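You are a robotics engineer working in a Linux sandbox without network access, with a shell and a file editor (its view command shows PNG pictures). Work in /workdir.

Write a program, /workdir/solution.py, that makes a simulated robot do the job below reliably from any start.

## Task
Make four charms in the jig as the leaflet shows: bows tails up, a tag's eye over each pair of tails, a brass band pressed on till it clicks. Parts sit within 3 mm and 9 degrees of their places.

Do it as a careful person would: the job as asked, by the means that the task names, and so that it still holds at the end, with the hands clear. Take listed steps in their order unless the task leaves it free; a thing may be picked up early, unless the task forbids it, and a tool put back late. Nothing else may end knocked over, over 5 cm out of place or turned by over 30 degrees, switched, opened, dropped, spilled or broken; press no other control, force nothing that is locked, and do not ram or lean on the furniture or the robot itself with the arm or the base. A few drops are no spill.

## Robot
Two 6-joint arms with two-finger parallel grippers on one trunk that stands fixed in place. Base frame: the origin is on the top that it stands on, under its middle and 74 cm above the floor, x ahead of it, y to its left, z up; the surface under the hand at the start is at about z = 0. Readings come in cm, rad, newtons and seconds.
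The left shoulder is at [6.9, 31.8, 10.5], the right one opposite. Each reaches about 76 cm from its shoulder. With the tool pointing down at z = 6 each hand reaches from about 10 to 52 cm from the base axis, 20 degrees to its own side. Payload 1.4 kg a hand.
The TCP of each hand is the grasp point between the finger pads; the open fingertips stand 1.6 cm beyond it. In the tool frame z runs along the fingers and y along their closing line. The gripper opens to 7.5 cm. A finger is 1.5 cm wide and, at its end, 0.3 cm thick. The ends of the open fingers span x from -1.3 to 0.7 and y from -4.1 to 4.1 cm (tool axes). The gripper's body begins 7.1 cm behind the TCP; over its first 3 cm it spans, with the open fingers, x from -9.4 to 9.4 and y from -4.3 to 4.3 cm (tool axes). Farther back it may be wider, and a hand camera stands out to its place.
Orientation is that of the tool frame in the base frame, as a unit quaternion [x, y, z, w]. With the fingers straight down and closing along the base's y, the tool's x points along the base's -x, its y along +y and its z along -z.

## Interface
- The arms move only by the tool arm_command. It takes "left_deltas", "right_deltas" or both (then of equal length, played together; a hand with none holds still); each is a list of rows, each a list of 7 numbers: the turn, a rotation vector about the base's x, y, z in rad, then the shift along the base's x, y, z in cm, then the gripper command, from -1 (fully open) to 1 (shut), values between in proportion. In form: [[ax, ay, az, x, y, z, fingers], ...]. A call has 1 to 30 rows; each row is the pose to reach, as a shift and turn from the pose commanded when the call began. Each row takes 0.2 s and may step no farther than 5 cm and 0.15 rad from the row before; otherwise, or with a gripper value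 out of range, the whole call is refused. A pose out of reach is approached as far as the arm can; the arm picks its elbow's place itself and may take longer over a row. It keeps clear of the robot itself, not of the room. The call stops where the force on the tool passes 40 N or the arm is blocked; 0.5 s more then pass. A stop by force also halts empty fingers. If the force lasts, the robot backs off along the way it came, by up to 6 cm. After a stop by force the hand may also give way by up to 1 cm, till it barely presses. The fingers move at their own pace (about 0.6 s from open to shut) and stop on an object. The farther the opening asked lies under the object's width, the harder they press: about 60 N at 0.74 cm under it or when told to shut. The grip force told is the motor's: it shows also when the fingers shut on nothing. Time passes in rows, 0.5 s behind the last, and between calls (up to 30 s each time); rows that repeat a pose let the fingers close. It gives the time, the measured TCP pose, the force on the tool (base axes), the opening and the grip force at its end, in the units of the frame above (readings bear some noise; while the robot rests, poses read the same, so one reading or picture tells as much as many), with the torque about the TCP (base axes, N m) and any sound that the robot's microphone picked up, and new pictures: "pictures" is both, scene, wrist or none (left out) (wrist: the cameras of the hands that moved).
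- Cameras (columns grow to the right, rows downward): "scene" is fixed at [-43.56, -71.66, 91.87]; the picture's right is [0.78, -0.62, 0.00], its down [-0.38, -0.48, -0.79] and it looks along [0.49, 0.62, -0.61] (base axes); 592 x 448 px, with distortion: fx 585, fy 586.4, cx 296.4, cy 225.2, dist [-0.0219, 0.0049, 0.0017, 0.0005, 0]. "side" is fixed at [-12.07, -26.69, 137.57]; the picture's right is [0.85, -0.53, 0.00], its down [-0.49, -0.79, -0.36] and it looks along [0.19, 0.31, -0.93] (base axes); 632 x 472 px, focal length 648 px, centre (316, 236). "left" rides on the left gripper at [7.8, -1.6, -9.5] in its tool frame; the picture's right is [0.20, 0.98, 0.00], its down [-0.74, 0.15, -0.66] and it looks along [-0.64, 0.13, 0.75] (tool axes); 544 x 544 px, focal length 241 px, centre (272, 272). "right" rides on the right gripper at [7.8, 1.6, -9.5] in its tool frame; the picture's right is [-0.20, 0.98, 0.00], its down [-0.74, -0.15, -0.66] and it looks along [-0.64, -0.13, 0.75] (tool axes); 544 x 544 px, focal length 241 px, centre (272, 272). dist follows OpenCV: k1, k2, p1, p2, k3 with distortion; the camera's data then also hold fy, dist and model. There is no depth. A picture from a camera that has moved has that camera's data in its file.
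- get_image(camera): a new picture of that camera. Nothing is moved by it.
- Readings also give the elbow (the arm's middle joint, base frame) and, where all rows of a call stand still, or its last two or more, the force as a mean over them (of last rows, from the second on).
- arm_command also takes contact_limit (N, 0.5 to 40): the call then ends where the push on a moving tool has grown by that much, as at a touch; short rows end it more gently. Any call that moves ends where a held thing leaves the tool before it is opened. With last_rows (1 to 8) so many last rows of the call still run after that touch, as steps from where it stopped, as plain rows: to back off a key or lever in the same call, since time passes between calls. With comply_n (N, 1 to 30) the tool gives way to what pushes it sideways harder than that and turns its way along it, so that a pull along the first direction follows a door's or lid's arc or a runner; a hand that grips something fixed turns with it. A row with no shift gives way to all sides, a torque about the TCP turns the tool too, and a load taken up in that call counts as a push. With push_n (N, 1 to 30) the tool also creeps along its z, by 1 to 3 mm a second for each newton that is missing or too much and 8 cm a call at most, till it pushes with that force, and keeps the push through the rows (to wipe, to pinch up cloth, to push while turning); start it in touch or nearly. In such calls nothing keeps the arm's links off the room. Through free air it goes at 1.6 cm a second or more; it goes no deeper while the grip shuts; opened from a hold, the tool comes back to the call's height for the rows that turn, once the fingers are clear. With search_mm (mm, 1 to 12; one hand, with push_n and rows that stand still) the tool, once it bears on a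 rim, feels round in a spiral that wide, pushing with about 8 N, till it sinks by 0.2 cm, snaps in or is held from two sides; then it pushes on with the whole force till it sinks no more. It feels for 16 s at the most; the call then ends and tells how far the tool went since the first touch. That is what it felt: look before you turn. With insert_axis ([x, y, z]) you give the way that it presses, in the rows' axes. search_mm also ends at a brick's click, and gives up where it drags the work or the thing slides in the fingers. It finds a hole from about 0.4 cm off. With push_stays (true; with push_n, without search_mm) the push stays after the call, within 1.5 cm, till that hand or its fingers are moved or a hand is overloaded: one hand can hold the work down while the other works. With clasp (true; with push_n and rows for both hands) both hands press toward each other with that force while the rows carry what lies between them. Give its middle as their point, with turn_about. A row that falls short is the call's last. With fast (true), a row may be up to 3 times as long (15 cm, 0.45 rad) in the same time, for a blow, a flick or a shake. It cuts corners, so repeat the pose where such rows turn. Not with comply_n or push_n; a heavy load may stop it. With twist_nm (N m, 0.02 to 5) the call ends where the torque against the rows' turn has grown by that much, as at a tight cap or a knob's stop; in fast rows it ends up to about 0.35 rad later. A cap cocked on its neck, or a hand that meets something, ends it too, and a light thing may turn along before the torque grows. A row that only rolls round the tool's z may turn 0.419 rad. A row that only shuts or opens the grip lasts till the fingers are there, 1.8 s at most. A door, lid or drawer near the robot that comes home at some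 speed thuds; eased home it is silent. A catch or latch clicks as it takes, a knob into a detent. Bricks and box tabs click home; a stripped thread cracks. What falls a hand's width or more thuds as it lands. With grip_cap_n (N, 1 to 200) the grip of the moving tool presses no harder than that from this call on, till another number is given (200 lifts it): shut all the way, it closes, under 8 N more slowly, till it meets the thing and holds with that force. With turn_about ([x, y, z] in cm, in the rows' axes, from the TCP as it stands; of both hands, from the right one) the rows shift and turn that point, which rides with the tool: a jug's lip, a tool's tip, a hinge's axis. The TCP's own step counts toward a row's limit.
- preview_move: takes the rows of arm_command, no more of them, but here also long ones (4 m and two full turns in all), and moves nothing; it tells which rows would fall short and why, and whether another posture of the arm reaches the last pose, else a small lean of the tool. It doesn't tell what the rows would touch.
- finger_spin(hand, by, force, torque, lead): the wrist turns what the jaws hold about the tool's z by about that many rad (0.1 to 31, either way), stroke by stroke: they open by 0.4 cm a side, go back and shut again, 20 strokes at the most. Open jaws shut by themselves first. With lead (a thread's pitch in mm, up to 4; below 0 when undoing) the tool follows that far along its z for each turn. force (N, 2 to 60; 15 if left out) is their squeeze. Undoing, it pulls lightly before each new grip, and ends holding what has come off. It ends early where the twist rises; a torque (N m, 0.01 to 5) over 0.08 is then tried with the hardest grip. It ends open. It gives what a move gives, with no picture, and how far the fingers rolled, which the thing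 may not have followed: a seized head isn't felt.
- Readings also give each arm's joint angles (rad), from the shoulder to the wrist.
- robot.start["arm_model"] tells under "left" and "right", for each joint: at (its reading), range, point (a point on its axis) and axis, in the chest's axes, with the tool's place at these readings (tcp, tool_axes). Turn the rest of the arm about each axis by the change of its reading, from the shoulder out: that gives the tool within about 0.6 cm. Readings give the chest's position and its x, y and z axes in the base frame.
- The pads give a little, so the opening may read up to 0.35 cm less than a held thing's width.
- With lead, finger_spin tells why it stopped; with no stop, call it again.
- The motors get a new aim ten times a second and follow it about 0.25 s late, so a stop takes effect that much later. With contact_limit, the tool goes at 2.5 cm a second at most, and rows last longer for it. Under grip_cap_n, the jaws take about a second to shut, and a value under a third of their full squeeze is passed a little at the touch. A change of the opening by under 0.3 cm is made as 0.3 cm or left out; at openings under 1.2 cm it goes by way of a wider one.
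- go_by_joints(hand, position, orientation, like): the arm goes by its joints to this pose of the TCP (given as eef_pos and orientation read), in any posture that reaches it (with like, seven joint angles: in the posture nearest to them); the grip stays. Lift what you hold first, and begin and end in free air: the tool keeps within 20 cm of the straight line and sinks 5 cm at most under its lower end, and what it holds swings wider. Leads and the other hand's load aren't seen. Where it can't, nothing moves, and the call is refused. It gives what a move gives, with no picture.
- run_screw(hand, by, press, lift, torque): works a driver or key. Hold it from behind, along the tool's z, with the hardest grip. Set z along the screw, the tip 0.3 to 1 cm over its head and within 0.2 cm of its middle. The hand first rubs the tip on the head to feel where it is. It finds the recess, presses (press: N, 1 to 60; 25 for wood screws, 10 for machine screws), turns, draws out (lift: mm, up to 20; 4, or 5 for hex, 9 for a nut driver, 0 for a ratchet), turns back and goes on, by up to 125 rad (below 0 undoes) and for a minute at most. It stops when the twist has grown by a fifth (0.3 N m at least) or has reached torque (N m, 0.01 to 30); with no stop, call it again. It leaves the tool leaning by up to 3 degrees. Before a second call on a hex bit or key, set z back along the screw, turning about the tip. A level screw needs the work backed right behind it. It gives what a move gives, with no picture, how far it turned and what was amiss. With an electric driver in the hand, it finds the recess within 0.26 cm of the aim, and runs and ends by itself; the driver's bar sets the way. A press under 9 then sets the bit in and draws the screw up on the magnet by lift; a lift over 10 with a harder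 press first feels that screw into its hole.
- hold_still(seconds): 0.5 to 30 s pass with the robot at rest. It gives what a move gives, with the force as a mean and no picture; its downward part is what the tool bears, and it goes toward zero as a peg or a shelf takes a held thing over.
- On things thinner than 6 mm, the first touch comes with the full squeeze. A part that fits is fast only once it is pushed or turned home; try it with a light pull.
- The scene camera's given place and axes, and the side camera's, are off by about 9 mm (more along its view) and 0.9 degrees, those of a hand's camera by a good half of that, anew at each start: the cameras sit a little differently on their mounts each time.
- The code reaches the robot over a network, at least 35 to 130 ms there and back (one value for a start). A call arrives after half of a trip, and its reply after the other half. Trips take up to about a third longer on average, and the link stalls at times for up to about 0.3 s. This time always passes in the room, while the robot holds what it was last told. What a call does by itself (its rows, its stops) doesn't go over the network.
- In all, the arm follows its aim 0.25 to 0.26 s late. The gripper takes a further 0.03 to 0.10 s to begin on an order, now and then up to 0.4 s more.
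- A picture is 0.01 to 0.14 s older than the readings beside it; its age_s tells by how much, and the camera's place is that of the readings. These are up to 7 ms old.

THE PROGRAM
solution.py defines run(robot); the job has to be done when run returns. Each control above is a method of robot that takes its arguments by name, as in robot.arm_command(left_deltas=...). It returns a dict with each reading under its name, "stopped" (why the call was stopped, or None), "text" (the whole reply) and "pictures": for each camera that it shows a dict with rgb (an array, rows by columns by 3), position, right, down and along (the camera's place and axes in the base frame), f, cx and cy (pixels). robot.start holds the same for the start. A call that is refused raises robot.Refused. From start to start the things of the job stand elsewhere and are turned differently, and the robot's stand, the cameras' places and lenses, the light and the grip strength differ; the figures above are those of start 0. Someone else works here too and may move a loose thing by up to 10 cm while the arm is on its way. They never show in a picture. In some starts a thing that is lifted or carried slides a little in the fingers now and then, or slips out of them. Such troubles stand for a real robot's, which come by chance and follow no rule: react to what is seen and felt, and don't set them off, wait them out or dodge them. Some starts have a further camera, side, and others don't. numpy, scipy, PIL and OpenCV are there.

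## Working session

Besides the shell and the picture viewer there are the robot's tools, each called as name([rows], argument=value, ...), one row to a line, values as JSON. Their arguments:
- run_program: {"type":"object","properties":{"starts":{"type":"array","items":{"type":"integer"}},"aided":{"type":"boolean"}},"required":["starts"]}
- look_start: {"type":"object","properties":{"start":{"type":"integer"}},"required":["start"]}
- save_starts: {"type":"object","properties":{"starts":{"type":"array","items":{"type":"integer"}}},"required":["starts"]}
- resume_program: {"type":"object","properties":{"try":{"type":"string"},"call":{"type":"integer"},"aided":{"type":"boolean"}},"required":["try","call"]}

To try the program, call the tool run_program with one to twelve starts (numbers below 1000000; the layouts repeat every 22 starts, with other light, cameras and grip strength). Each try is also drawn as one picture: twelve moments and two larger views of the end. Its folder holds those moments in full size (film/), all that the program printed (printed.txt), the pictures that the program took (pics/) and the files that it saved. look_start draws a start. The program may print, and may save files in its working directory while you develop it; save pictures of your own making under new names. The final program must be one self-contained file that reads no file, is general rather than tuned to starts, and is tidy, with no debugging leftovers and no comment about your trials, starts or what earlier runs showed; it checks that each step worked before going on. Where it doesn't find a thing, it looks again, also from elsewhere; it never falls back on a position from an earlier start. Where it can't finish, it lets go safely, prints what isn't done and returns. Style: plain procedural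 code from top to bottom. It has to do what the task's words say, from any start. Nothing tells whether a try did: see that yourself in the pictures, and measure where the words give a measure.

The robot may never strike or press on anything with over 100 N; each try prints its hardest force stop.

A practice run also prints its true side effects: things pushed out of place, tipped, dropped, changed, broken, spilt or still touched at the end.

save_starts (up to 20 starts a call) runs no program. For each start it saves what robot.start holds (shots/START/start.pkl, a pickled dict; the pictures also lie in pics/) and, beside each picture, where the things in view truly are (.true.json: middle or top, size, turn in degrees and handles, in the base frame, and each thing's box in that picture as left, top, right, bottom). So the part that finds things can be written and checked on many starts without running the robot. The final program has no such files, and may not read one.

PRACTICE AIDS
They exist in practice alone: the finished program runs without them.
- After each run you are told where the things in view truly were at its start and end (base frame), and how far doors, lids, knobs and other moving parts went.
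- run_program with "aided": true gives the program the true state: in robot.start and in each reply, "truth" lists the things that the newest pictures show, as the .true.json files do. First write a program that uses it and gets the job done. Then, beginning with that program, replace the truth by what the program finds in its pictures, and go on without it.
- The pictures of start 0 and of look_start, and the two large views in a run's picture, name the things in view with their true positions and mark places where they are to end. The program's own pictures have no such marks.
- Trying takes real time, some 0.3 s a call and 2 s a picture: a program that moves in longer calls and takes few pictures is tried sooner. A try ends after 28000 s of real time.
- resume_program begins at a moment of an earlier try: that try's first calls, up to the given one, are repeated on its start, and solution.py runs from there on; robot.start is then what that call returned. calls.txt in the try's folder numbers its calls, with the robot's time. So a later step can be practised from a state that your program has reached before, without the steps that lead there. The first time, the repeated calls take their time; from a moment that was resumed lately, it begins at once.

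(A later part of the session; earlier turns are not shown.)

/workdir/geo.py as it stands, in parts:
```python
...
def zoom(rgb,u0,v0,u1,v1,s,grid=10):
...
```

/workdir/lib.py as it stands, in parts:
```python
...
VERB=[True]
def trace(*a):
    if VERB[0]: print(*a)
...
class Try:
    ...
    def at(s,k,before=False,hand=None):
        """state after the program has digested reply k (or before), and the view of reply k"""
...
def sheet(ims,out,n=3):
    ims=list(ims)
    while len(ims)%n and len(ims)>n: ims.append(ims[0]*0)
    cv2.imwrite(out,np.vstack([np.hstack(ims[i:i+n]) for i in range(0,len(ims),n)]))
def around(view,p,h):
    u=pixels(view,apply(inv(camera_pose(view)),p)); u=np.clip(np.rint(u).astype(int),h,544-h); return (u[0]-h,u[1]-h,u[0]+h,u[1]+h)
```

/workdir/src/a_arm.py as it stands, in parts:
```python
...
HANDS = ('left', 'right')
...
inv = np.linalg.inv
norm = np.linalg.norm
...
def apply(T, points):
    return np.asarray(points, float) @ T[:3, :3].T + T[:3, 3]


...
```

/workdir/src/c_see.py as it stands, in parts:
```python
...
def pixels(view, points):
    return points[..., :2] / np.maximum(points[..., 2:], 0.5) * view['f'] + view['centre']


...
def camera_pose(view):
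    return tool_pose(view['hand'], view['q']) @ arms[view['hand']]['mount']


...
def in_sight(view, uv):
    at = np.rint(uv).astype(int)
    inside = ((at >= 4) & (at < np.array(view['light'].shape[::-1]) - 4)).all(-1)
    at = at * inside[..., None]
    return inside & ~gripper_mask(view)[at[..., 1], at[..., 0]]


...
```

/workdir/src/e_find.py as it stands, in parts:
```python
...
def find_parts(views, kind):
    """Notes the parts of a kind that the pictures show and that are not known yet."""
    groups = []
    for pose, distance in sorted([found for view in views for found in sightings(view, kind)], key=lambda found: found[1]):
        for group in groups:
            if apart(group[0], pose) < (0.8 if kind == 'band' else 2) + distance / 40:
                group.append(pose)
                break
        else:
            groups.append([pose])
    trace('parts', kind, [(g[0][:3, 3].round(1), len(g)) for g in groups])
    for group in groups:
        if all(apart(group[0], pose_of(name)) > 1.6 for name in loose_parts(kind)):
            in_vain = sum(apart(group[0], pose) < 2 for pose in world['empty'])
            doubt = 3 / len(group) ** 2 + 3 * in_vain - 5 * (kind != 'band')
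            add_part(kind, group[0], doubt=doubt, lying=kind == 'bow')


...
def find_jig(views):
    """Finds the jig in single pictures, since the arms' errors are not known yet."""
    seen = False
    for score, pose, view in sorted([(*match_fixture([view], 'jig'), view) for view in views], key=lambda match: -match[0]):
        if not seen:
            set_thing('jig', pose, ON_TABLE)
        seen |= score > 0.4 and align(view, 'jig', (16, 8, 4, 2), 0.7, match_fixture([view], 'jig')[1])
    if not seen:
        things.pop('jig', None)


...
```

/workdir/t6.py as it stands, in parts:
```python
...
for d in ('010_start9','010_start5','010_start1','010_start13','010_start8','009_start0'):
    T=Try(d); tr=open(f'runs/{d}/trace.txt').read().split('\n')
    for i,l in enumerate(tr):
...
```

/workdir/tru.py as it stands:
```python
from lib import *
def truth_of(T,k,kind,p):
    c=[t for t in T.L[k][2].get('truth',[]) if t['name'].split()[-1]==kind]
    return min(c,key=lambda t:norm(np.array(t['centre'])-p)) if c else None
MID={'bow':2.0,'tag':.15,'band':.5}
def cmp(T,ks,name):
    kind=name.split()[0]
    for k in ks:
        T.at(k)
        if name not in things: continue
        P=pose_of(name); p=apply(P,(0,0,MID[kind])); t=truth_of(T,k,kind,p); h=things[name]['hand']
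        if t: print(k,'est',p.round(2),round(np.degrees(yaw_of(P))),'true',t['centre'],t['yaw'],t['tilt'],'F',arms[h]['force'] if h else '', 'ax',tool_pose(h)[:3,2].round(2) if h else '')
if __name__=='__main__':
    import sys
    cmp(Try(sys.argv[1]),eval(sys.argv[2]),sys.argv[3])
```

run_program(starts=[0,1,2,3,4,5,6,7], aided=true)

```text
start 0: the program ran to its end; ended at 300 s after 163 calls; force stops 0; side effects: none; picture: runs/020_start0/film.png
truly, at the start (base frame, cm): stiff-tailed bow middle [15.5, 41.3, 2.8], turned -50.0 degrees; blank tag middle [17.6, -4.5, 2.0], turned -32.0 degrees; stiff-tailed bow middle [20.0, 35.8, 2.8], turned -50.0 degrees; blank tag middle [15.3, -8.3, 2.0], turned -32.0 degrees; stiff-tailed bow middle [20.4, 45.4, 2.8], turned -50.0 degrees; blank tag middle [12.9, -12.0, 2.0], turned -32.0 degrees; stiff-tailed bow middle [25.0, 39.9, 2.8], turned -50.0 degrees; blank tag middle [10.6, -15.7, 2.0], turned -32.0 degrees; brass crimp band middle [33.8, -7.3, 0.5], turned 39.0 degrees; brass crimp band middle [26.2, -7.4, 1.3], turned -97.0 degrees; brass crimp band middle [39.4, 14.2, 0.5], turned 19.0 degrees; brass crimp band middle [37.3, 3.7, 0.5], turned 178.0 degrees; bow holder middle [20.2, 40.6, 0.8], turned -50.0 degrees; box of crimp bands middle [63.6, -29.0, 4.0], turned -96.0 degrees; tag rest middle [16.7, -11.7, 0.9], turned -122.0 degrees
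truly, at the end (base frame, cm): stiff-tailed bow middle [26.9, 24.8, 2.8], turned 90.0 degrees; blank tag middle [17.5, -4.7, 2.0], turned -32.0 degrees; stiff-tailed bow middle [20.0, 35.8, 2.8], turned -50.0 degrees; blank tag middle [25.0, 24.8, 2.8], turned -1.0 degrees; stiff-tailed bow middle [22.9, 38.3, 2.0], turned -41.0 degrees; blank tag middle [18.8, -1.8, 1.3], turned -134.0 degrees; stiff-tailed bow middle [25.0, 39.9, 2.8], turned -49.0 degrees; blank tag middle [10.6, -15.7, 2.0], turned -32.0 degrees; brass crimp band middle [26.9, 24.8, 3.5], turned 65.0 degrees; brass crimp band middle [39.4, 14.2, 0.5], turned 19.0 degrees; bow holder middle [20.2, 40.6, 0.8], turned -50.0 degrees; tape measure middle [13.6, -87.2, 0.9], turned -90.0 degrees; dish middle [27.1, -86.0, 1.3], turned 0.0 degrees
22 DROP bow 3 [24.954 38.698 10.739]
22 TROUBLE bow 0 the arm was stopped
50 SLID 9.48150598760143 -0.44999999999999996
71 DROP tag 7 [21.013 -3.657 12.918]
71 TROUBLE tag 0 the arm was stopped
120 DROP band 13 [29.895 -0.525 12.237]
120 TROUBLE band 0 the arm was stopped
calls 164 real 961 cpu 39

start 1: the program ran to its end; ended at 412 s after 218 calls; force stops 0; side effects: none; picture: runs/020_start1/film.png
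truly, at the start (base frame, cm): stiff-tailed bow middle [13.5, 44.7, 2.8], turned -74.0 degrees; blank tag middle [19.8, -11.0, 2.0], turned 17.0 degrees; stiff-tailed bow middle [15.4, 37.8, 2.8], turned -74.0 degrees; blank tag middle [21.1, -15.2, 2.0], turned 17.0 degrees; stiff-tailed bow middle [19.6, 46.5, 2.8], turned -74.0 degrees; blank tag middle [22.5, -19.4, 2.0], turned 17.0 degrees; stiff-tailed bow middle [21.6, 39.5, 2.8], turned -74.0 degrees; blank tag middle [23.8, -23.6, 2.0], turned 17.0 degrees; brass crimp band middle [39.2, -9.4, 0.5], turned -51.0 degrees; brass crimp band middle [34.7, 10.6, 0.5], turned 48.0 degrees; brass crimp band middle [33.3, 15.7, 0.5], turned -9.0 degrees; leaflet middle [52.3, 21.0, 13.3], turned -84.0 degrees; tag rest middle [24.7, -16.4, 0.9], turned -73.0 degrees; box of crimp bands middle [63.6, -29.0, 4.0], turned -96.0 degrees; bow holder middle [17.5, 42.1, 0.8], turned -74.0 degrees; red cord cone middle [63.6, 57.0, 8.4], turned -90.0 degrees
truly, at the end (base frame, cm): stiff-tailed bow middle [26.9, 24.8, 2.8], turned 90.0 degrees; blank tag middle [25.1, 24.9, 2.8], turned -1.0 degrees; stiff-tailed bow middle [15.4, 37.8, 2.8], turned -74.0 degrees; blank tag middle [21.1, -15.2, 2.0], turned 17.0 degrees; stiff-tailed bow middle [19.6, 46.4, 2.8], turned -74.0 degrees; blank tag middle [22.5, -19.4, 2.0], turned 17.0 degrees; stiff-tailed bow middle [25.9, 34.4, 1.3], turned 95.0 degrees; blank tag middle [23.8, -23.6, 2.0], turned 17.0 degrees; bow holder middle [17.5, 42.1, 0.8], turned -74.0 degrees; tape measure middle [13.6, -87.2, 0.9], turned -90.0 degrees; dish middle [27.1, -86.0, 1.3], turned 0.0 degrees; tag rest middle [24.7, -16.4, 0.9], turned -73.0 degrees
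39 DROP bow 4 [25.829 29.434 10.493]
39 TROUBLE bow 0 the arm was stopped
68 SLID 7.99594654537821 -0.29999999999999993
86 DROP tag 5 [25.077 -1.183 13.114]
86 TROUBLE tag 0 the arm was stopped
140 DROP band 17 [30.177 20.48  11.163]
140 TROUBLE band 0 the arm was stopped
160 LYING band 20
161 REPLAN band 20
169 RELAY band 20
178 LYING band 20
179 REPLAN band 20
186 RELAY band 20
calls 219 real 1300 cpu 71

start 2: the program ran to its end; ended at 315 s after 179 calls; force stops 0; side effects: none; picture: runs/020_start2/film.png
truly, at the start (base frame, cm): stiff-tailed bow middle [29.5, 57.1, 2.8], turned -78.0 degrees; blank tag middle [30.2, 10.1, 2.0], turned 2.0 degrees; stiff-tailed bow middle [31.0, 50.0, 2.8], turned -78.0 degrees; blank tag middle [30.4, 5.7, 2.0], turned 2.0 degrees; stiff-tailed bow middle [35.7, 58.4, 2.8], turned -78.0 degrees; blank tag middle [30.6, 1.3, 2.0], turned 2.0 degrees; stiff-tailed bow middle [37.2, 51.4, 2.8], turned -78.0 degrees; blank tag middle [30.7, -3.1, 2.0], turned 2.0 degrees; brass crimp band middle [15.9, 21.1, 1.3], turned -2.0 degrees; brass crimp band middle [27.6, 38.3, 0.5], turned 91.0 degrees; brass crimp band middle [26.8, 22.4, 0.5], turned -112.0 degrees; brass crimp band middle [30.0, 24.7, 0.5], turned 18.0 degrees; leaflet middle [52.2, 30.2, 13.3], turned -90.0 degrees; box of crimp bands middle [58.6, -19.0, 4.0], turned -96.0 degrees; bow holder middle [33.3, 54.2, 0.8], turned -78.0 degrees; tag rest middle [33.5, 3.6, 0.9], turned -88.0 degrees
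truly, at the end (base frame, cm): stiff-tailed bow middle [21.9, 35.0, 2.8], turned -90.0 degrees; blank tag middle [20.0, 34.9, 2.8], turned 0.0 degrees; stiff-tailed bow middle [30.5, 48.3, 3.6], turned -78.0 degrees; blank tag middle [30.4, 5.7, 2.0], turned 2.0 degrees; stiff-tailed bow middle [35.5, 58.4, 2.8], turned -77.0 degrees; blank tag middle [32.0, 5.4, 2.3], turned -5.0 degrees; stiff-tailed bow middle [37.1, 51.4, 2.8], turned -77.0 degrees; blank tag middle [30.7, -3.1, 2.0], turned 2.0 degrees; brass crimp band middle [29.4, 30.5, 0.5], turned -3.0 degrees; brass crimp band middle [27.6, 38.3, 0.5], turned 91.0 degrees; brass crimp band middle [21.9, 35.0, 3.5], turned 113.0 degrees; brass crimp band middle [30.0, 24.7, 0.5], turned 18.0 degrees; bow holder middle [33.1, 54.2, 0.8], turned -77.0 degrees; dish middle [22.1, -76.0, 1.3], turned 0.0 degrees; leaflet middle [52.2, 30.2, 13.3], turned -90.0 degrees
21 RELAY band 13
38 DROP bow 2 [31.66  47.775 10.955]
38 TROUBLE bow 0 the arm was stopped
58 REPLAN bow 17
67 SLID -8.039612687727645 0.45000000000000007
87 DROP tag 7 [31.871  5.601 12.153]
87 TROUBLE tag 0 the arm was stopped
137 DROP band 14 [27.165 23.405 10.695]
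137 TROUBLE band 0 the arm was stopped
calls 180 real 1070 cpu 44

start 3: the program ran to its end; ended at 309 s after 184 calls; force stops 0; side effects: none; picture: runs/020_start3/film.png
truly, at the start (base frame, cm): stiff-tailed bow middle [13.7, 6.8, 2.8], turned -122.0 degrees; blank tag middle [17.1, -37.3, 2.0], turned 0.0 degrees; stiff-tailed bow middle [9.8, 0.7, 2.8], turned -122.0 degrees; blank tag middle [17.2, -41.7, 2.0], turned 0.0 degrees; stiff-tailed bow middle [19.1, 3.4, 2.8], turned -122.0 degrees; blank tag middle [17.2, -46.1, 2.0], turned 0.0 degrees; stiff-tailed bow middle [15.2, -2.7, 2.8], turned -122.0 degrees; blank tag middle [17.2, -50.5, 2.0], turned 0.0 degrees; brass crimp band middle [33.5, -54.0, 0.5], turned -3.0 degrees; brass crimp band middle [16.1, -12.9, 0.5], turned -177.0 degrees; brass crimp band middle [33.7, -43.6, 0.5], turned -175.0 degrees; brass crimp band middle [32.4, -22.6, 0.5], turned 178.0 degrees; tag rest middle [20.2, -43.8, 0.9], turned -90.0 degrees; red cord cone middle [63.6, 27.0, 8.4], turned -90.0 degrees; bow holder middle [14.5, 2.0, 0.8], turned -122.0 degrees; leaflet middle [49.7, -9.2, 13.3], turned -102.0 degrees
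truly, at the end (base frame, cm): stiff-tailed bow middle [23.3, -2.4, 2.8], turned 133.0 degrees; blank tag middle [17.1, -37.3, 2.0], turned 0.0 degrees; stiff-tailed bow middle [9.8, 0.7, 2.8], turned -122.0 degrees; blank tag middle [17.2, -41.7, 2.0], turned 0.0 degrees; stiff-tailed bow middle [26.9, -5.2, 2.8], turned -90.0 degrees; blank tag middle [25.0, -5.1, 2.8], turned 0.0 degrees; stiff-tailed bow middle [15.3, -2.7, 2.8], turned -122.0 degrees; blank tag middle [17.2, -50.5, 2.0], turned 0.0 degrees; brass crimp band middle [31.9, -24.1, 0.5], turned 99.0 degrees; brass crimp band middle [26.9, -5.2, 3.5], turned 48.0 degrees; brass crimp band middle [33.7, -43.6, 0.5], turned -175.0 degrees; brass crimp band middle [32.4, -22.6, 0.5], turned 178.0 degrees; tag rest middle [20.2, -43.8, 0.9], turned -90.0 degrees; bow holder middle [14.5, 2.1, 0.8], turned -122.0 degrees; red cord cone middle [63.6, 27.0, 8.4], turned -90.0 degrees
21 DROP bow 1 [23.309 -2.649 10.437]
21 TROUBLE bow 0 the arm was stopped
68 DROP tag 7 [ 28.661 -16.772  10.997]
68 TROUBLE tag 0 the arm was stopped
93 RELAY tag 17
135 DROP band 16 [ 37.261 -25.095  14.922]
135 TROUBLE band 0 the arm was stopped
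calls 185 real 1091 cpu 42

start 4: the program ran to its end; ended at 277 s after 182 calls; force stops 0; side effects: none; picture: runs/020_start4/film.png
truly, at the start (base frame, cm): stiff-tailed bow middle [27.0, 17.6, 2.8], turned -82.0 degrees; blank tag middle [22.1, -40.2, 2.0], turned -12.0 degrees; stiff-tailed bow middle [28.1, 10.5, 2.8], turned -82.0 degrees; blank tag middle [21.1, -44.5, 2.0], turned -12.0 degrees; stiff-tailed bow middle [33.4, 18.5, 2.8], turned -82.0 degrees; blank tag middle [20.2, -48.8, 2.0], turned -12.0 degrees; stiff-tailed bow middle [34.4, 11.4, 2.8], turned -82.0 degrees; blank tag middle [19.2, -53.1, 2.0], turned -12.0 degrees; brass crimp band middle [36.7, -22.6, 0.5], turned -96.0 degrees; brass crimp band middle [31.8, -25.1, 0.5], turned -37.0 degrees; brass crimp band middle [28.6, -33.3, 0.5], turned 101.0 degrees; brass crimp band middle [31.6, -21.0, 0.5], turned 78.0 degrees; bow holder middle [30.7, 14.5, 0.8], turned -82.0 degrees; red cord cone middle [63.6, 27.0, 8.4], turned -90.0 degrees; tag rest middle [23.6, -47.3, 0.9], turned -102.0 degrees; leaflet middle [53.9, -4.0, 13.3], turned -76.0 degrees
truly, at the end (base frame, cm): stiff-tailed bow middle [28.2, 4.3, 1.3], turned 92.0 degrees; blank tag middle [25.0, -5.1, 2.8], turned 0.0 degrees; stiff-tailed bow middle [26.9, -5.0, 2.8], turned -90.0 degrees; blank tag middle [21.1, -44.5, 2.0], turned -12.0 degrees; stiff-tailed bow middle [33.3, 18.5, 2.8], turned -82.0 degrees; blank tag middle [20.2, -48.8, 2.0], turned -12.0 degrees; stiff-tailed bow middle [34.4, 11.4, 2.8], turned -82.0 degrees; blank tag middle [19.2, -53.1, 2.0], turned -12.0 degrees; brass crimp band middle [36.7, -22.6, 0.5], turned -96.0 degrees; brass crimp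 band middle [26.9, -5.0, 3.5], turned 171.0 degrees; brass crimp band middle [28.6, -33.3, 0.5], turned 101.0 degrees; brass crimp band middle [31.6, -21.0, 0.5], turned 78.0 degrees; tag rest middle [23.6, -47.3, 0.9], turned -102.0 degrees; bow holder middle [30.7, 14.5, 0.8], turned -82.0 degrees; red cord cone middle [63.6, 27.0, 8.4], turned -90.0 degrees
22 DROP bow 1 [27.889 -1.298 11.424]
22 TROUBLE bow 0 the arm was stopped
49 SLID -4.465302983558466 -0.1499999999999999
56 BLOCKED bow 2 0 [-0.007  0.055  0.542] -0.0 -0.0
62 BLOCKED bow 2 0 [-0.013  0.072  0.528] -0.0 -0.0
69 BLOCKED bow 2 0 [0.042 0.168 0.474] -0.0 -0.0
76 BLOCKED bow 2 0 [0.047 0.096 0.582] -0.0 -0.0
96 DROP tag 5 [ 28.51  -30.684  11.125]
96 TROUBLE tag 0 the arm was stopped
139 DROP band 14 [ 31.476 -23.684  10.777]
139 TROUBLE band 0 the arm was stopped
calls 183 real 954 cpu 37

start 5: the program ran to its end; ended at 345 s after 192 calls; force stops 0; side effects: none; picture: runs/020_start5/film.png
truly, at the start (base frame, cm): stiff-tailed bow middle [24.5, 36.1, 2.8], turned -65.0 degrees; blank tag middle [22.7, -18.8, 2.0], turned -21.0 degrees; stiff-tailed bow middle [27.5, 29.6, 2.8], turned -65.0 degrees; blank tag middle [21.1, -22.9, 2.0], turned -21.0 degrees; stiff-tailed bow middle [30.3, 38.8, 2.8], turned -65.0 degrees; blank tag middle [19.6, -27.0, 2.0], turned -21.0 degrees; stiff-tailed bow middle [33.3, 32.2, 2.8], turned -65.0 degrees; blank tag middle [18.0, -31.1, 2.0], turned -21.0 degrees; brass crimp band middle [51.5, -23.9, 0.5], turned 145.0 degrees; brass crimp band middle [36.9, -24.6, 0.5], turned 9.0 degrees; bow holder middle [28.9, 34.2, 0.8], turned -65.0 degrees; tag rest middle [23.2, -26.0, 0.9], turned -111.0 degrees; leaflet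 middle [52.3, 6.4, 13.3], turned -98.0 degrees; box of crimp bands middle [63.6, -39.0, 4.0], turned -96.0 degrees; red cord cone middle [63.6, 47.0, 8.4], turned -90.0 degrees
truly, at the end (base frame, cm): stiff-tailed bow middle [27.3, 29.4, 2.8], turned -62.0 degrees; blank tag middle [40.5, 1.4, 0.2], turned -97.0 degrees; stiff-tailed bow middle [32.6, 22.1, 1.3], turned 108.0 degrees; blank tag middle [19.6, -27.0, 2.0], turned -21.0 degrees; stiff-tailed bow middle [33.0, 32.2, 2.8], turned -63.0 degrees; blank tag middle [18.0, -31.1, 2.0], turned -21.0 degrees; bow holder middle [28.5, 34.0, 0.8], turned -63.0 degrees; tag rest middle [23.2, -26.0, 0.9], turned -111.0 degrees
24 DROP bow 3 [31.596 26.018 10.57 ]
24 TROUBLE bow 0 the arm was stopped
44 TROUBLE bow 0 the bow is not where it was
70 SLID 6.507888281936743 0.45000000000000007
91 DROP tag 6 [27.128  5.78  16.409]
91 TROUBLE tag 0 the arm was stopped
146 DROP band 14 [30.5   12.703 10.724]
146 TROUBLE band 0 the arm was stopped
calls 193 real 1095 cpu 47

start 6: the program ran to its end; ended at 258 s after 156 calls; force stops 0; side effects: none; picture: runs/020_start6/film.png
truly, at the start (base frame, cm): stiff-tailed bow middle [19.3, 14.3, 2.8], turned -77.0 degrees; blank tag middle [16.8, -39.2, 2.0], turned -20.0 degrees; stiff-tailed bow middle [20.8, 7.3, 2.8], turned -77.0 degrees; blank tag middle [15.4, -43.4, 2.0], turned -20.0 degrees; stiff-tailed bow middle [25.5, 15.7, 2.8], turned -77.0 degrees; blank tag middle [13.9, -47.5, 2.0], turned -20.0 degrees; stiff-tailed bow middle [27.1, 8.7, 2.8], turned -77.0 degrees; blank tag middle [12.4, -51.6, 2.0], turned -20.0 degrees; brass crimp band middle [17.8, -64.0, 0.5], turned 11.0 degrees; brass crimp band middle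 [39.2, -43.9, 0.5], turned -9.0 degrees; brass crimp band middle [33.2, -16.5, 0.5], turned -9.0 degrees; brass crimp band middle [33.2, -19.7, 0.5], turned 120.0 degrees; leaflet middle [57.1, -14.0, 13.3], turned -96.0 degrees; red cord cone middle [63.6, 27.0, 8.4], turned -90.0 degrees; bow holder middle [23.2, 11.5, 0.8], turned -77.0 degrees; tag rest middle [17.4, -46.4, 0.9], turned -110.0 degrees
truly, at the end (base frame, cm): stiff-tailed bow middle [19.2, 14.3, 2.8], turned -77.0 degrees; blank tag middle [25.0, -5.1, 2.8], turned 2.0 degrees; stiff-tailed bow middle [21.7, 6.0, 3.6], turned -79.0 degrees; blank tag middle [15.4, -43.4, 2.0], turned -20.0 degrees; stiff-tailed bow middle [26.9, -5.0, 2.8], turned -90.0 degrees; blank tag middle [29.0, -20.2, 1.3], turned -7.0 degrees; stiff-tailed bow middle [27.1, 8.7, 2.8], turned -77.0 degrees; blank tag middle [12.4, -51.6, 2.0], turned -20.0 degrees; brass crimp band middle [17.8, -64.0, 0.5], turned 11.0 degrees; brass crimp band middle [39.2, -43.9, 0.5], turned -9.0 degrees; brass crimp band middle [26.9, -5.0, 3.5], turned -5.0 degrees; brass crimp band middle [33.2, -19.7, 0.5], turned 120.0 degrees; tag rest middle [17.4, -46.4, 0.9], turned -110.0 degrees; bow holder middle [23.2, 11.5, 0.8], turned -77.0 degrees; red cord cone middle [63.6, 27.0, 8.4], turned -90.0 degrees
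21 DROP bow 2 [21.732  5.223 10.882]
21 TROUBLE bow 0 the arm was stopped
66 DROP tag 10 [ 29.37  -20.914  10.95 ]
66 TROUBLE tag 0 the arm was stopped
112 DROP band 13 [ 32.496 -15.603  10.888]
112 TROUBLE band 0 the arm was stopped
calls 157 real 905 cpu 43

start 7: the program ran to its end; ended at 263 s after 157 calls; force stops 0; side effects: none; picture: runs/020_start7/film.png
truly, at the start (base frame, cm): stiff-tailed bow middle [24.2, 30.9, 2.8], turned -123.0 degrees; blank tag middle [25.4, -29.9, 2.0], turned -23.0 degrees; stiff-tailed bow middle [20.3, 24.8, 2.8], turned -123.0 degrees; blank tag middle [23.7, -34.0, 2.0], turned -23.0 degrees; stiff-tailed bow middle [29.6, 27.4, 2.8], turned -123.0 degrees; blank tag middle [21.9, -38.0, 2.0], turned -23.0 degrees; stiff-tailed bow middle [25.7, 21.3, 2.8], turned -123.0 degrees; blank tag middle [20.2, -42.1, 2.0], turned -23.0 degrees; brass crimp band middle [32.6, -16.9, 0.5], turned 128.0 degrees; brass crimp band middle [9.0, -0.6, 0.5], turned 5.0 degrees; brass crimp band middle [27.1, -22.9, 0.5], turned -92.0 degrees; brass crimp band middle [41.4, -49.4, 0.5], turned 38.0 degrees; leaflet middle [49.9, -9.9, 13.3], turned -94.0 degrees; bow holder middle [25.0, 26.1, 0.8], turned -123.0 degrees; tag rest middle [25.6, -37.2, 0.9], turned -113.0 degrees; red cord cone middle [63.6, 37.0, 8.4], turned -90.0 degrees
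truly, at the end (base frame, cm): stiff-tailed bow middle [24.2, 30.9, 2.8], turned -123.0 degrees; blank tag middle [25.4, -29.9, 2.0], turned -23.0 degrees; stiff-tailed bow middle [26.9, 4.9, 2.8], turned -90.0 degrees; blank tag middle [25.0, 4.9, 2.8], turned -1.0 degrees; stiff-tailed bow middle [29.6, 27.4, 2.8], turned -123.0 degrees; blank tag middle [21.9, -38.0, 2.0], turned -23.0 degrees; stiff-tailed bow middle [27.0, 13.5, 2.0], turned -106.0 degrees; blank tag middle [20.2, -42.1, 2.0], turned -23.0 degrees; brass crimp band middle [32.6, -16.9, 0.5], turned 128.0 degrees; brass crimp band middle [9.0, -0.6, 0.5], turned 5.0 degrees; brass crimp band middle [26.9, 4.9, 3.5], turned -146.0 degrees; brass crimp band middle [41.4, -49.4, 0.5], turned 38.0 degrees; tag rest middle [25.6, -37.2, 0.9], turned -113.0 degrees; bow holder middle [25.0, 26.1, 0.8], turned -123.0 degrees; red cord cone middle [63.6, 37.0, 8.4], turned -90.0 degrees
20 DROP bow 4 [27.172 12.783 11.05 ]
20 TROUBLE bow 0 the arm was stopped
68 DROP tag 6 [ 31.301 -21.282  12.574]
68 TROUBLE tag 0 the arm was stopped
117 DROP band 13 [30.46  -4.053 12.248]
117 TROUBLE band 0 the arm was stopped
calls 158 real 914 cpu 33
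```

```bash
cd /workdir && cat > g23.py <<'E'
# dropped parts: truth after the drop and the best views of them
import sys
from tru import *
VERB[0]=False
kind=sys.argv[1]; ims=[]
for d in sys.argv[2:]:
    T=Try(d); tr=open(f'runs/{d}/trace.txt').read().splitlines()
    for l in tr:
        w=l.split()
        if len(w)>2 and w[1]=='DROP' and w[2]==kind:
            k0=int(w[0]); before=[np.array(t['centre']) for k in range(0,k0-8) for t in T.L[k][2].get('truth',[]) if t['name'].split()[-1]==kind]
            best=[]
            for k in range(k0+1,min(k0+22,len(T.L)-1)):
                for t in T.L[k][2].get('truth',[]):
                    if t['name'].split()[-1]==kind and min(norm(np.array(t['centre'])-b) for b in before)>.7:
                        for h in HANDS:
                            if h in T.L[k][2]['pictures']:
                                v=T.at(k,False,h); c=apply(inv(camera_pose(v)),t['centre']); u=pixels(v,c)
                                if c[2]>2 and in_sight(v,u[None])[0] and (u>40).all() and (u<504).all(): best.append((norm(c),k,h,t,v,around(v,np.array(t['centre']),40)))
            best.sort(key=lambda b:b[0])
            if not best: print(d,k0,'not seen'); continue
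            t=best[0][3]; print(d,k0,{a:t[a] for a in t if a not in('name','box','boxes')},'views',[(b[1],round(b[0])) for b in best])
            for b in (best+best)[:2]:
                im=zoom(np.clip(255*(b[4]['rgb']/255)**.7,0,255).astype(np.uint8),*b[5],4,0); cv2.putText(im,f'{d[9:]}:{b[1]}',(4,18),0,.6,(255,255,0),2); ims.append(im)
sheet(ims,'v/a.png',4)
E
python3 g23.py bow $(cd runs; ls -d 020_start*) | cut -c1-330
```

```text
020_start0 22 {'centre': [22.9, 38.3, 2.0], 'size': [4.6, 0.8, 4.0], 'yaw': -41.0, 'tilt': 90, 'foot_top_z': [1.6, 2.4]} views [(43, 14), (42, 17), (41, 19), (23, 20), (37, 25), (35, 27)]
020_start1 39 {'centre': [25.9, 34.4, 1.3], 'size': [4.6, 0.8, 4.0], 'yaw': 95.0, 'tilt': 129, 'foot_top_z': [-1.7, 4.4]} views [(40, 22), (54, 26), (52, 28), (53, 28), (43, 59)]
020_start2 38 {'centre': [30.6, 48.4, 3.6], 'size': [4.6, 0.8, 4.0], 'yaw': -79.0, 'tilt': 0, 'foot_top_z': [1.6, 5.6]} views [(59, 17), (39, 18), (58, 19), (55, 29), (54, 29), (56, 30), (57, 30), (52, 33)]
020_start3 21 {'centre': [23.3, -2.4, 2.8], 'size': [4.6, 0.8, 4.0], 'yaw': 133.0, 'tilt': 0, 'foot_top_z': [0.8, 4.8]} views [(22, 19), (41, 19), (36, 22), (42, 22), (24, 29), (23, 29), (33, 32), (32, 33)]
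020_start4 22 {'centre': [28.2, 4.3, 1.3], 'size': [4.6, 0.8, 4.0], 'yaw': 92.0, 'tilt': 129, 'foot_top_z': [-1.7, 4.4]} views [(43, 16), (42, 17), (40, 17), (41, 18), (39, 19), (38, 21), (23, 22), (34, 31), (33, 32), (35, 34), (26, 36), (25, 37)]
020_start5 24 {'centre': [32.6, 22.1, 1.3], 'size': [4.6, 0.8, 4.0], 'yaw': 108.0, 'tilt': 129, 'foot_top_z': [-1.7, 4.4]} views [(25, 21), (44, 22), (38, 29), (39, 29), (40, 31), (36, 32), (37, 33), (28, 50), (27, 51)]
020_start6 21 {'centre': [21.7, 6.0, 3.6], 'size': [4.6, 0.8, 4.0], 'yaw': -79.0, 'tilt': 0, 'foot_top_z': [1.6, 5.6]} views [(39, 12), (38, 12), (37, 14), (40, 14), (36, 16), (41, 18), (35, 18), (22, 18), (32, 27), (31, 27), (24, 33)]
020_start7 20 {'centre': [27.0, 13.5, 2.0], 'size': [4.6, 0.8, 4.0], 'yaw': -106.0, 'tilt': 0, 'foot_top_z': [0.0, 4.0]} views [(21, 19), (34, 27), (32, 28), (35, 28), (33, 28)]
```

View /workdir/v/a.png

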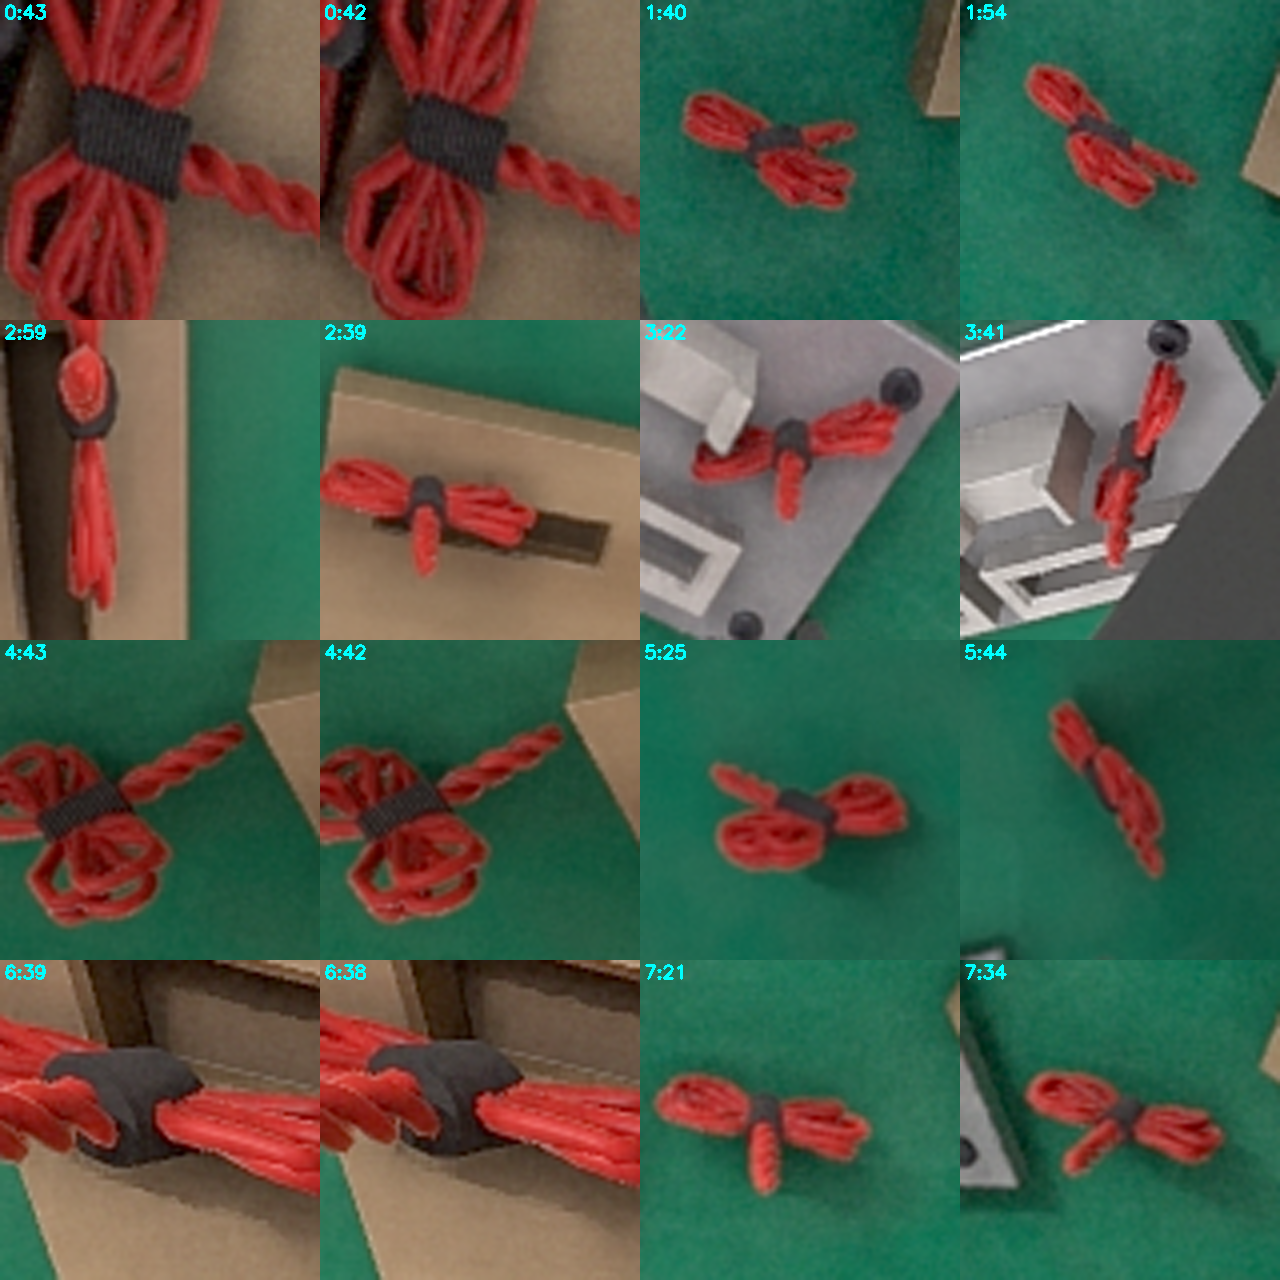

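```bash
cd /workdir && python3 g23.py band $(cd runs; ls -d 020_start*) | cut -c1-250; cp v/a.png v/b.png; python3 g23.py tag $(cd runs; ls -d 020_start*) | cut -c1-250; python3 -c "
import cv2,numpy as np
a=cv2.imread('v/a.png');b=cv2.imread('v/b.png'); h=max(len(a),len(b)); f=lambda x:np.pad(x,((0,h-len(x)),(0,0),(0,0)))
cv2.imwrite('v/a.png',cv2.resize(np.hstack([f(a),f(b)]),None,fx=.62,fy=.62,interpolation=cv2.INTER_AREA))"; for s in 0 1 3 5; do echo "== $s"; grep -E " (plan|parts|stray|closed|bore|TROUBLE|LYING|RELAY)" runs/020_start$s/trace.txt | awk '$1>66' | grep -v "stray tag.* 0\.[0-5]" | cut -c1-210 | tail -22; done
```

```text
020_start0 120 {'centre': [30.1, -0.5, 0.5], 'size': [1.2, 1.2, 1.0], 'yaw': -88.0, 'tilt': 0, 'foot_top_z': [0.0, 1.0]} views [(141, 16), (140, 18), (139, 22), (121, 23), (124, 35), (123, 36), (132, 36), (131, 37)]
020_start1 140 {'centre': [32.5, 18.9, 0.6], 'size': [1.2, 1.2, 1.0], 'yaw': 54.0, 'tilt': 90, 'foot_top_z': [-0.2, 1.4]} views [(160, 18), (161, 21), (159, 22), (141, 23), (154, 30), (151, 33), (152, 33), (144, 49), (143, 51)]
020_start2 137 {'centre': [26.9, 23.8, 0.5], 'size': [1.2, 1.2, 1.0], 'yaw': -112.0, 'tilt': 0, 'foot_top_z': [0.0, 1.0]} views [(158, 17), (157, 21), (138, 21), (151, 27), (152, 28), (149, 30)]
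020_start3 135 {'centre': [16.1, -12.9, 2.6], 'size': [1.2, 1.2, 1.0], 'yaw': -177.0, 'tilt': 0, 'foot_top_z': [2.1, 3.1]} views [(156, 14), (139, 29), (140, 29), (141, 30), (137, 33), (138, 33)]
020_start4 139 {'centre': [31.8, -23.4, 0.5], 'size': [1.2, 1.2, 1.0], 'yaw': -38.0, 'tilt': 0, 'foot_top_z': [0.0, 1.0]} views [(157, 14), (156, 15), (155, 17), (140, 22), (154, 22), (143, 29), (144, 29), (145, 31), (141, 32), (142, 33)]
020_start5 146 {'centre': [30.7, 12.6, 0.5], 'size': [1.2, 1.2, 1.0], 'yaw': -162.0, 'tilt': 0, 'foot_top_z': [0.0, 1.0]} views [(167, 18), (166, 21), (147, 21), (161, 31), (160, 32), (159, 32), (150, 42), (149, 44)]
020_start6 112 {'centre': [32.7, -15.1, 0.5], 'size': [1.2, 1.2, 1.0], 'yaw': -12.0, 'tilt': 0, 'foot_top_z': [0.0, 1.0]} views [(130, 13), (131, 13), (132, 13), (129, 15), (128, 17), (113, 21), (127, 21), (117, 31), (116, 31), (114, 32), (115, 32), 
020_start7 117 {'centre': [30.7, -3.3, 0.5], 'size': [1.2, 1.2, 1.0], 'yaw': -71.0, 'tilt': 0, 'foot_top_z': [0.0, 1.0]} views [(137, 13), (136, 14), (135, 16), (134, 20), (118, 23), (120, 34), (119, 35), (122, 36), (121, 36), (129, 37), (128, 38)]
020_start0 71 {'centre': [18.8, -1.8, 1.3], 'size': [5.2, 1.8, 0.3], 'yaw': -134.0, 'tilt': 27, 'foot_top_z': [0.0, 2.7]} views [(92, 14), (91, 16), (90, 19), (72, 22), (75, 30), (74, 31), (83, 32)]
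020_start1 86 {'centre': [26.1, -2.6, 0.2], 'size': [5.2, 1.8, 0.3], 'yaw': 8.0, 'tilt': 180, 'foot_top_z': [0.0, 0.3]} views [(107, 15), (106, 18), (105, 22), (87, 24), (90, 33), (89, 34), (91, 36), (98, 36), (97, 37)]
020_start2 87 {'centre': [32.0, 5.4, 2.3], 'size': [5.2, 1.8, 0.3], 'yaw': -5.0, 'tilt': 0, 'foot_top_z': [2.1, 2.4]} views [(108, 18), (107, 20), (88, 21), (100, 33), (99, 34), (101, 34), (102, 34), (91, 39), (90, 39)]
020_start3 68 {'centre': [33.7, -17.3, 0.2], 'size': [5.2, 1.8, 0.3], 'yaw': -174.0, 'tilt': 0, 'foot_top_z': [0.0, 0.3]} views [(87, 13), (86, 13), (88, 13), (89, 13), (85, 14), (84, 16), (83, 21), (69, 23), (73, 30), (72, 30), (70, 33), (71, 34), (
020_start4 96 {'centre': [28.8, -37.1, 0.2], 'size': [5.2, 1.8, 0.3], 'yaw': -15.0, 'tilt': 180, 'foot_top_z': [0.0, 0.3]} views [(116, 14), (114, 14), (115, 14), (117, 14), (113, 15), (112, 17), (111, 22), (97, 24), (102, 28), (103, 28), (100, 30), 
020_start5 91 {'centre': [40.5, 1.4, 0.2], 'size': [5.2, 1.8, 0.3], 'yaw': -97.0, 'tilt': 0, 'foot_top_z': [0.0, 0.3]} views [(92, 33), (112, 36), (111, 37), (110, 40), (103, 41), (105, 42), (94, 42), (104, 42), (102, 43), (96, 43), (93, 43), (95, 43
020_start6 66 {'centre': [16.8, -39.3, 9.4], 'size': [5.2, 1.8, 0.3], 'yaw': -20.0, 'tilt': 0, 'foot_top_z': [9.3, 9.6]} views [(87, 13), (86, 13), (67, 19), (70, 27), (71, 27), (68, 29), (69, 30), (82, 34), (87, 36), (81, 36)]
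020_start7 68 {'centre': [32.4, -20.6, 0.2], 'size': [5.2, 1.8, 0.3], 'yaw': -14.0, 'tilt': 0, 'foot_top_z': [0.0, 0.3]} views [(89, 14), (88, 15), (87, 16), (86, 22), (69, 23), (72, 29), (73, 30), (70, 33), (71, 33), (80, 49), (79, 50)]
== 0
71 TROUBLE tag 0 the arm was stopped
89 parts band [(array([25.4, -7.9,  0.8]), 6), (array([33.1, -8.2,  0. ]), 6), (array([38.7, 13.9,  0. ]), 3), (array([36.7,  3.1,  0. ]), 8)]
89 parts tag []
89 plan tag 6 0 left 2.6607683158488222 [-0. -0. -1.] [24.708 24.454  2.583]
94 closed tag 6 5.04 [ 0.    -0.002 -0.002 -0.071 -0.022 -0.115]
107 plan band 13 0 left 1.1240435996346823 [-0. -0. -1.] [26.6   24.437  2.897]
110 bore band 13 0.39508235
115 closed band 13 1.1 [-0.001 -0.006  0.003 -0.055  0.017  0.018]
120 TROUBLE band 0 the arm was stopped
138 parts band [(array([32.9, -8.3,  0. ]), 6), (array([29.4, -0.8,  0. ]), 8), (array([38.7, 14. ,  0. ]), 2), (array([36.6,  3. ,  0. ]), 8)]
138 plan band 17 0 left 1.2420547303449845 [ 0. -0. -1.] [26.583 24.438  2.897]
140 bore band 17 0.2969573
143 closed band 17 1.04 [ 0.002 -0.007 -0.003 -0.037  0.095 -0.141]
== 1
105 stray tag [25.375 -2.52   0.   ] 0.8665037
112 closed tag 19 5.04 [-0.001 -0.002 -0.001 -0.07   0.126  0.049]
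127 plan band 17 0 left 1.1763570786193975 [-0. -0. -1.] [26.443 24.837  2.868]
130 bore band 17 0.2642993
135 closed band 17 1.12 [ 0.002 -0.007 -0.    -0.042 -0.022  0.043]
140 TROUBLE band 0 the arm was stopped
158 parts band [(array([14.9, 26.7,  0. ]), 3), (array([31.5, 19.3,  0. ]), 5), (array([32.2, 16.3,  0. ]), 4), (array([38.4, -9.8,  0. ]), 6)]
158 plan band 20 0 left 1.36462572903969 [ 0.  0. -1.] [26.432 24.839  2.866]
160 bore band 20 1.5332541
160 LYING band 20
161 plan band 20 None left 1.6617451773920435 [-0.    -0.53  -0.848] [32.5 25.   0. ]
167 closed band 20 1.33 [ 0.003  0.     0.001  0.026 -0.107 -0.116]
169 RELAY band 20
176 plan band 20 0 left 1.344595502912859 [ 0.  0. -1.] [26.426 24.827  2.86 ]
178 bore band 20 1.3452613
178 LYING band 20
179 plan band 20 None left 2.1348231014631605 [ 0.265 -0.459 -0.848] [32.5 30.   0. ]
184 closed band 20 1.04 [ 0.004  0.002 -0.004 -0.01  -0.106 -0.15 ]
186 RELAY band 20
193 plan band 20 0 left 1.3950685581777629 [ 0.  0. -1.] [26.44  24.819  2.854]
195 bore band 20 0.21815744
198 closed band 20 1.12 [ 0.006 -0.005  0.003  0.044 -0.044 -0.12 ]
== 3
81 parts band [(array([ 15.9, -12.7,   0. ]), 5), (array([ 31.5, -23. ,   0. ]), 5), (array([ 32.6, -43.5,   0. ]), 6), (array([ 32. , -53.7,   0. ]), 5)]
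81 stray tag [ 33.068 -17.477   0.   ] 0.8145237
81 stray tag [ 33.084 -17.346   0.   ] 0.8572163
81 stray tag [ 33.32  -17.353   0.   ] 0.86400336
81 stray tag [ 33.374 -17.12    0.   ] 0.69137436
81 stray tag [ 33.598 -17.584   0.   ] 0.7239256
81 parts tag [(array([ 33.6, -17.4,   0. ]), 2)]
81 plan tag 17 None right 3.104774650267464 [-0.174  0.    -0.985] [35.  -5.   0.7]
83 stray tag [ 33.303 -17.522   0.   ] 0.8658933
91 closed tag 17 1.68 [-0.003 -0.001 -0.003 -0.093  0.056  0.037]
93 RELAY tag 17
101 plan tag 17 0 left 1.671882969055706 [ 0.174  0.    -0.985] [25.195 -5.097  2.553]
103 stray tag [35.041 -4.878  0.   ] 0.856966
108 closed tag 17 1.68 [ 0.004 -0.004  0.001 -0.081 -0.094  0.063]
122 plan band 16 0 right 0.893116753368838 [ 0. -0. -1.] [27.124 -5.161  2.863]
125 bore band 16 0.2507812
130 closed band 16 1.1 [ 0.002  0.001  0.001 -0.004 -0.144  0.051]
135 TROUBLE band 0 the arm was stopped
148 parts band [(array([ 15.9, -12.9,   0. ]), 5), (array([ 31.3, -23.7,   0. ]), 7), (array([ 32.9, -43.5,   0. ]), 6)]
148 plan band 13 0 left 0.8385209976772681 [-0.  0. -1.] [27.103 -5.164  2.862]
150 bore band 13 0.25860414
155 closed band 13 1.1 [ 0.004  0.001 -0.004  0.111  0.015  0.103]
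== 5
80 plan tag 6 0 right 2.145179144279558 [ 0.342  0.    -0.94 ] [24.793 14.985  2.592]
86 closed tag 6 1.67 [-0.005  0.001 -0.003 -0.057 -0.078 -0.12 ]
91 TROUBLE tag 0 the arm was stopped
109 stray tag [39.564  0.823  0.   ] 0.80226046
109 stray tag [40.133  1.353  0.   ] 0.8217468
109 stray tag [39.901  0.935  0.   ] 0.84490395
109 stray tag [39.916  1.091  0.   ] 0.68751514
109 stray tag [39.594  1.655  0.   ] 0.69229996
109 stray tag [40.276  1.072  0.   ] 0.76991314
109 parts tag [(array([40.3,  1.6,  0. ]), 3)]
109 parts band [(array([ 35.5, -25. ,   0. ]), 6), (array([33.5, 10.4,  0. ]), 5), (array([31.9, -5.5,  0. ]), 7), (array([ 50.1, -24.3,   0. ]), 6)]
109 plan tag 5 0 left 2.4997806300257697 [ 0.5    0.    -0.866] [24.773 14.982  2.592]
117 closed tag 5 1.67 [-0.001  0.004  0.003  0.147 -0.027  0.123]
133 plan band 14 0 left 0.9642254836363633 [-0. -0. -1.] [26.833 14.917  2.892]
135 bore band 14 0.14961962
141 closed band 14 1.06 [ 0.001 -0.003 -0.002 -0.048 -0.008 -0.011]
146 TROUBLE band 0 the arm was stopped
165 parts band [(array([ 35.7, -24.8,   0. ]), 6), (array([30.2, 12.8,  0. ]), 5), (array([32.2, -4.9,  0. ]), 6), (array([ 50.3, -24.5,   0. ]), 6)]
165 plan band 19 0 left 2.436830286878495 [-0.168  0.045 -0.985] [26.812 14.926  2.89 ]
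167 bore band 19 0.34022975
170 closed band 19 1.06 [ 0.006 -0.003 -0.003 -0.028  0.101 -0.261]
```

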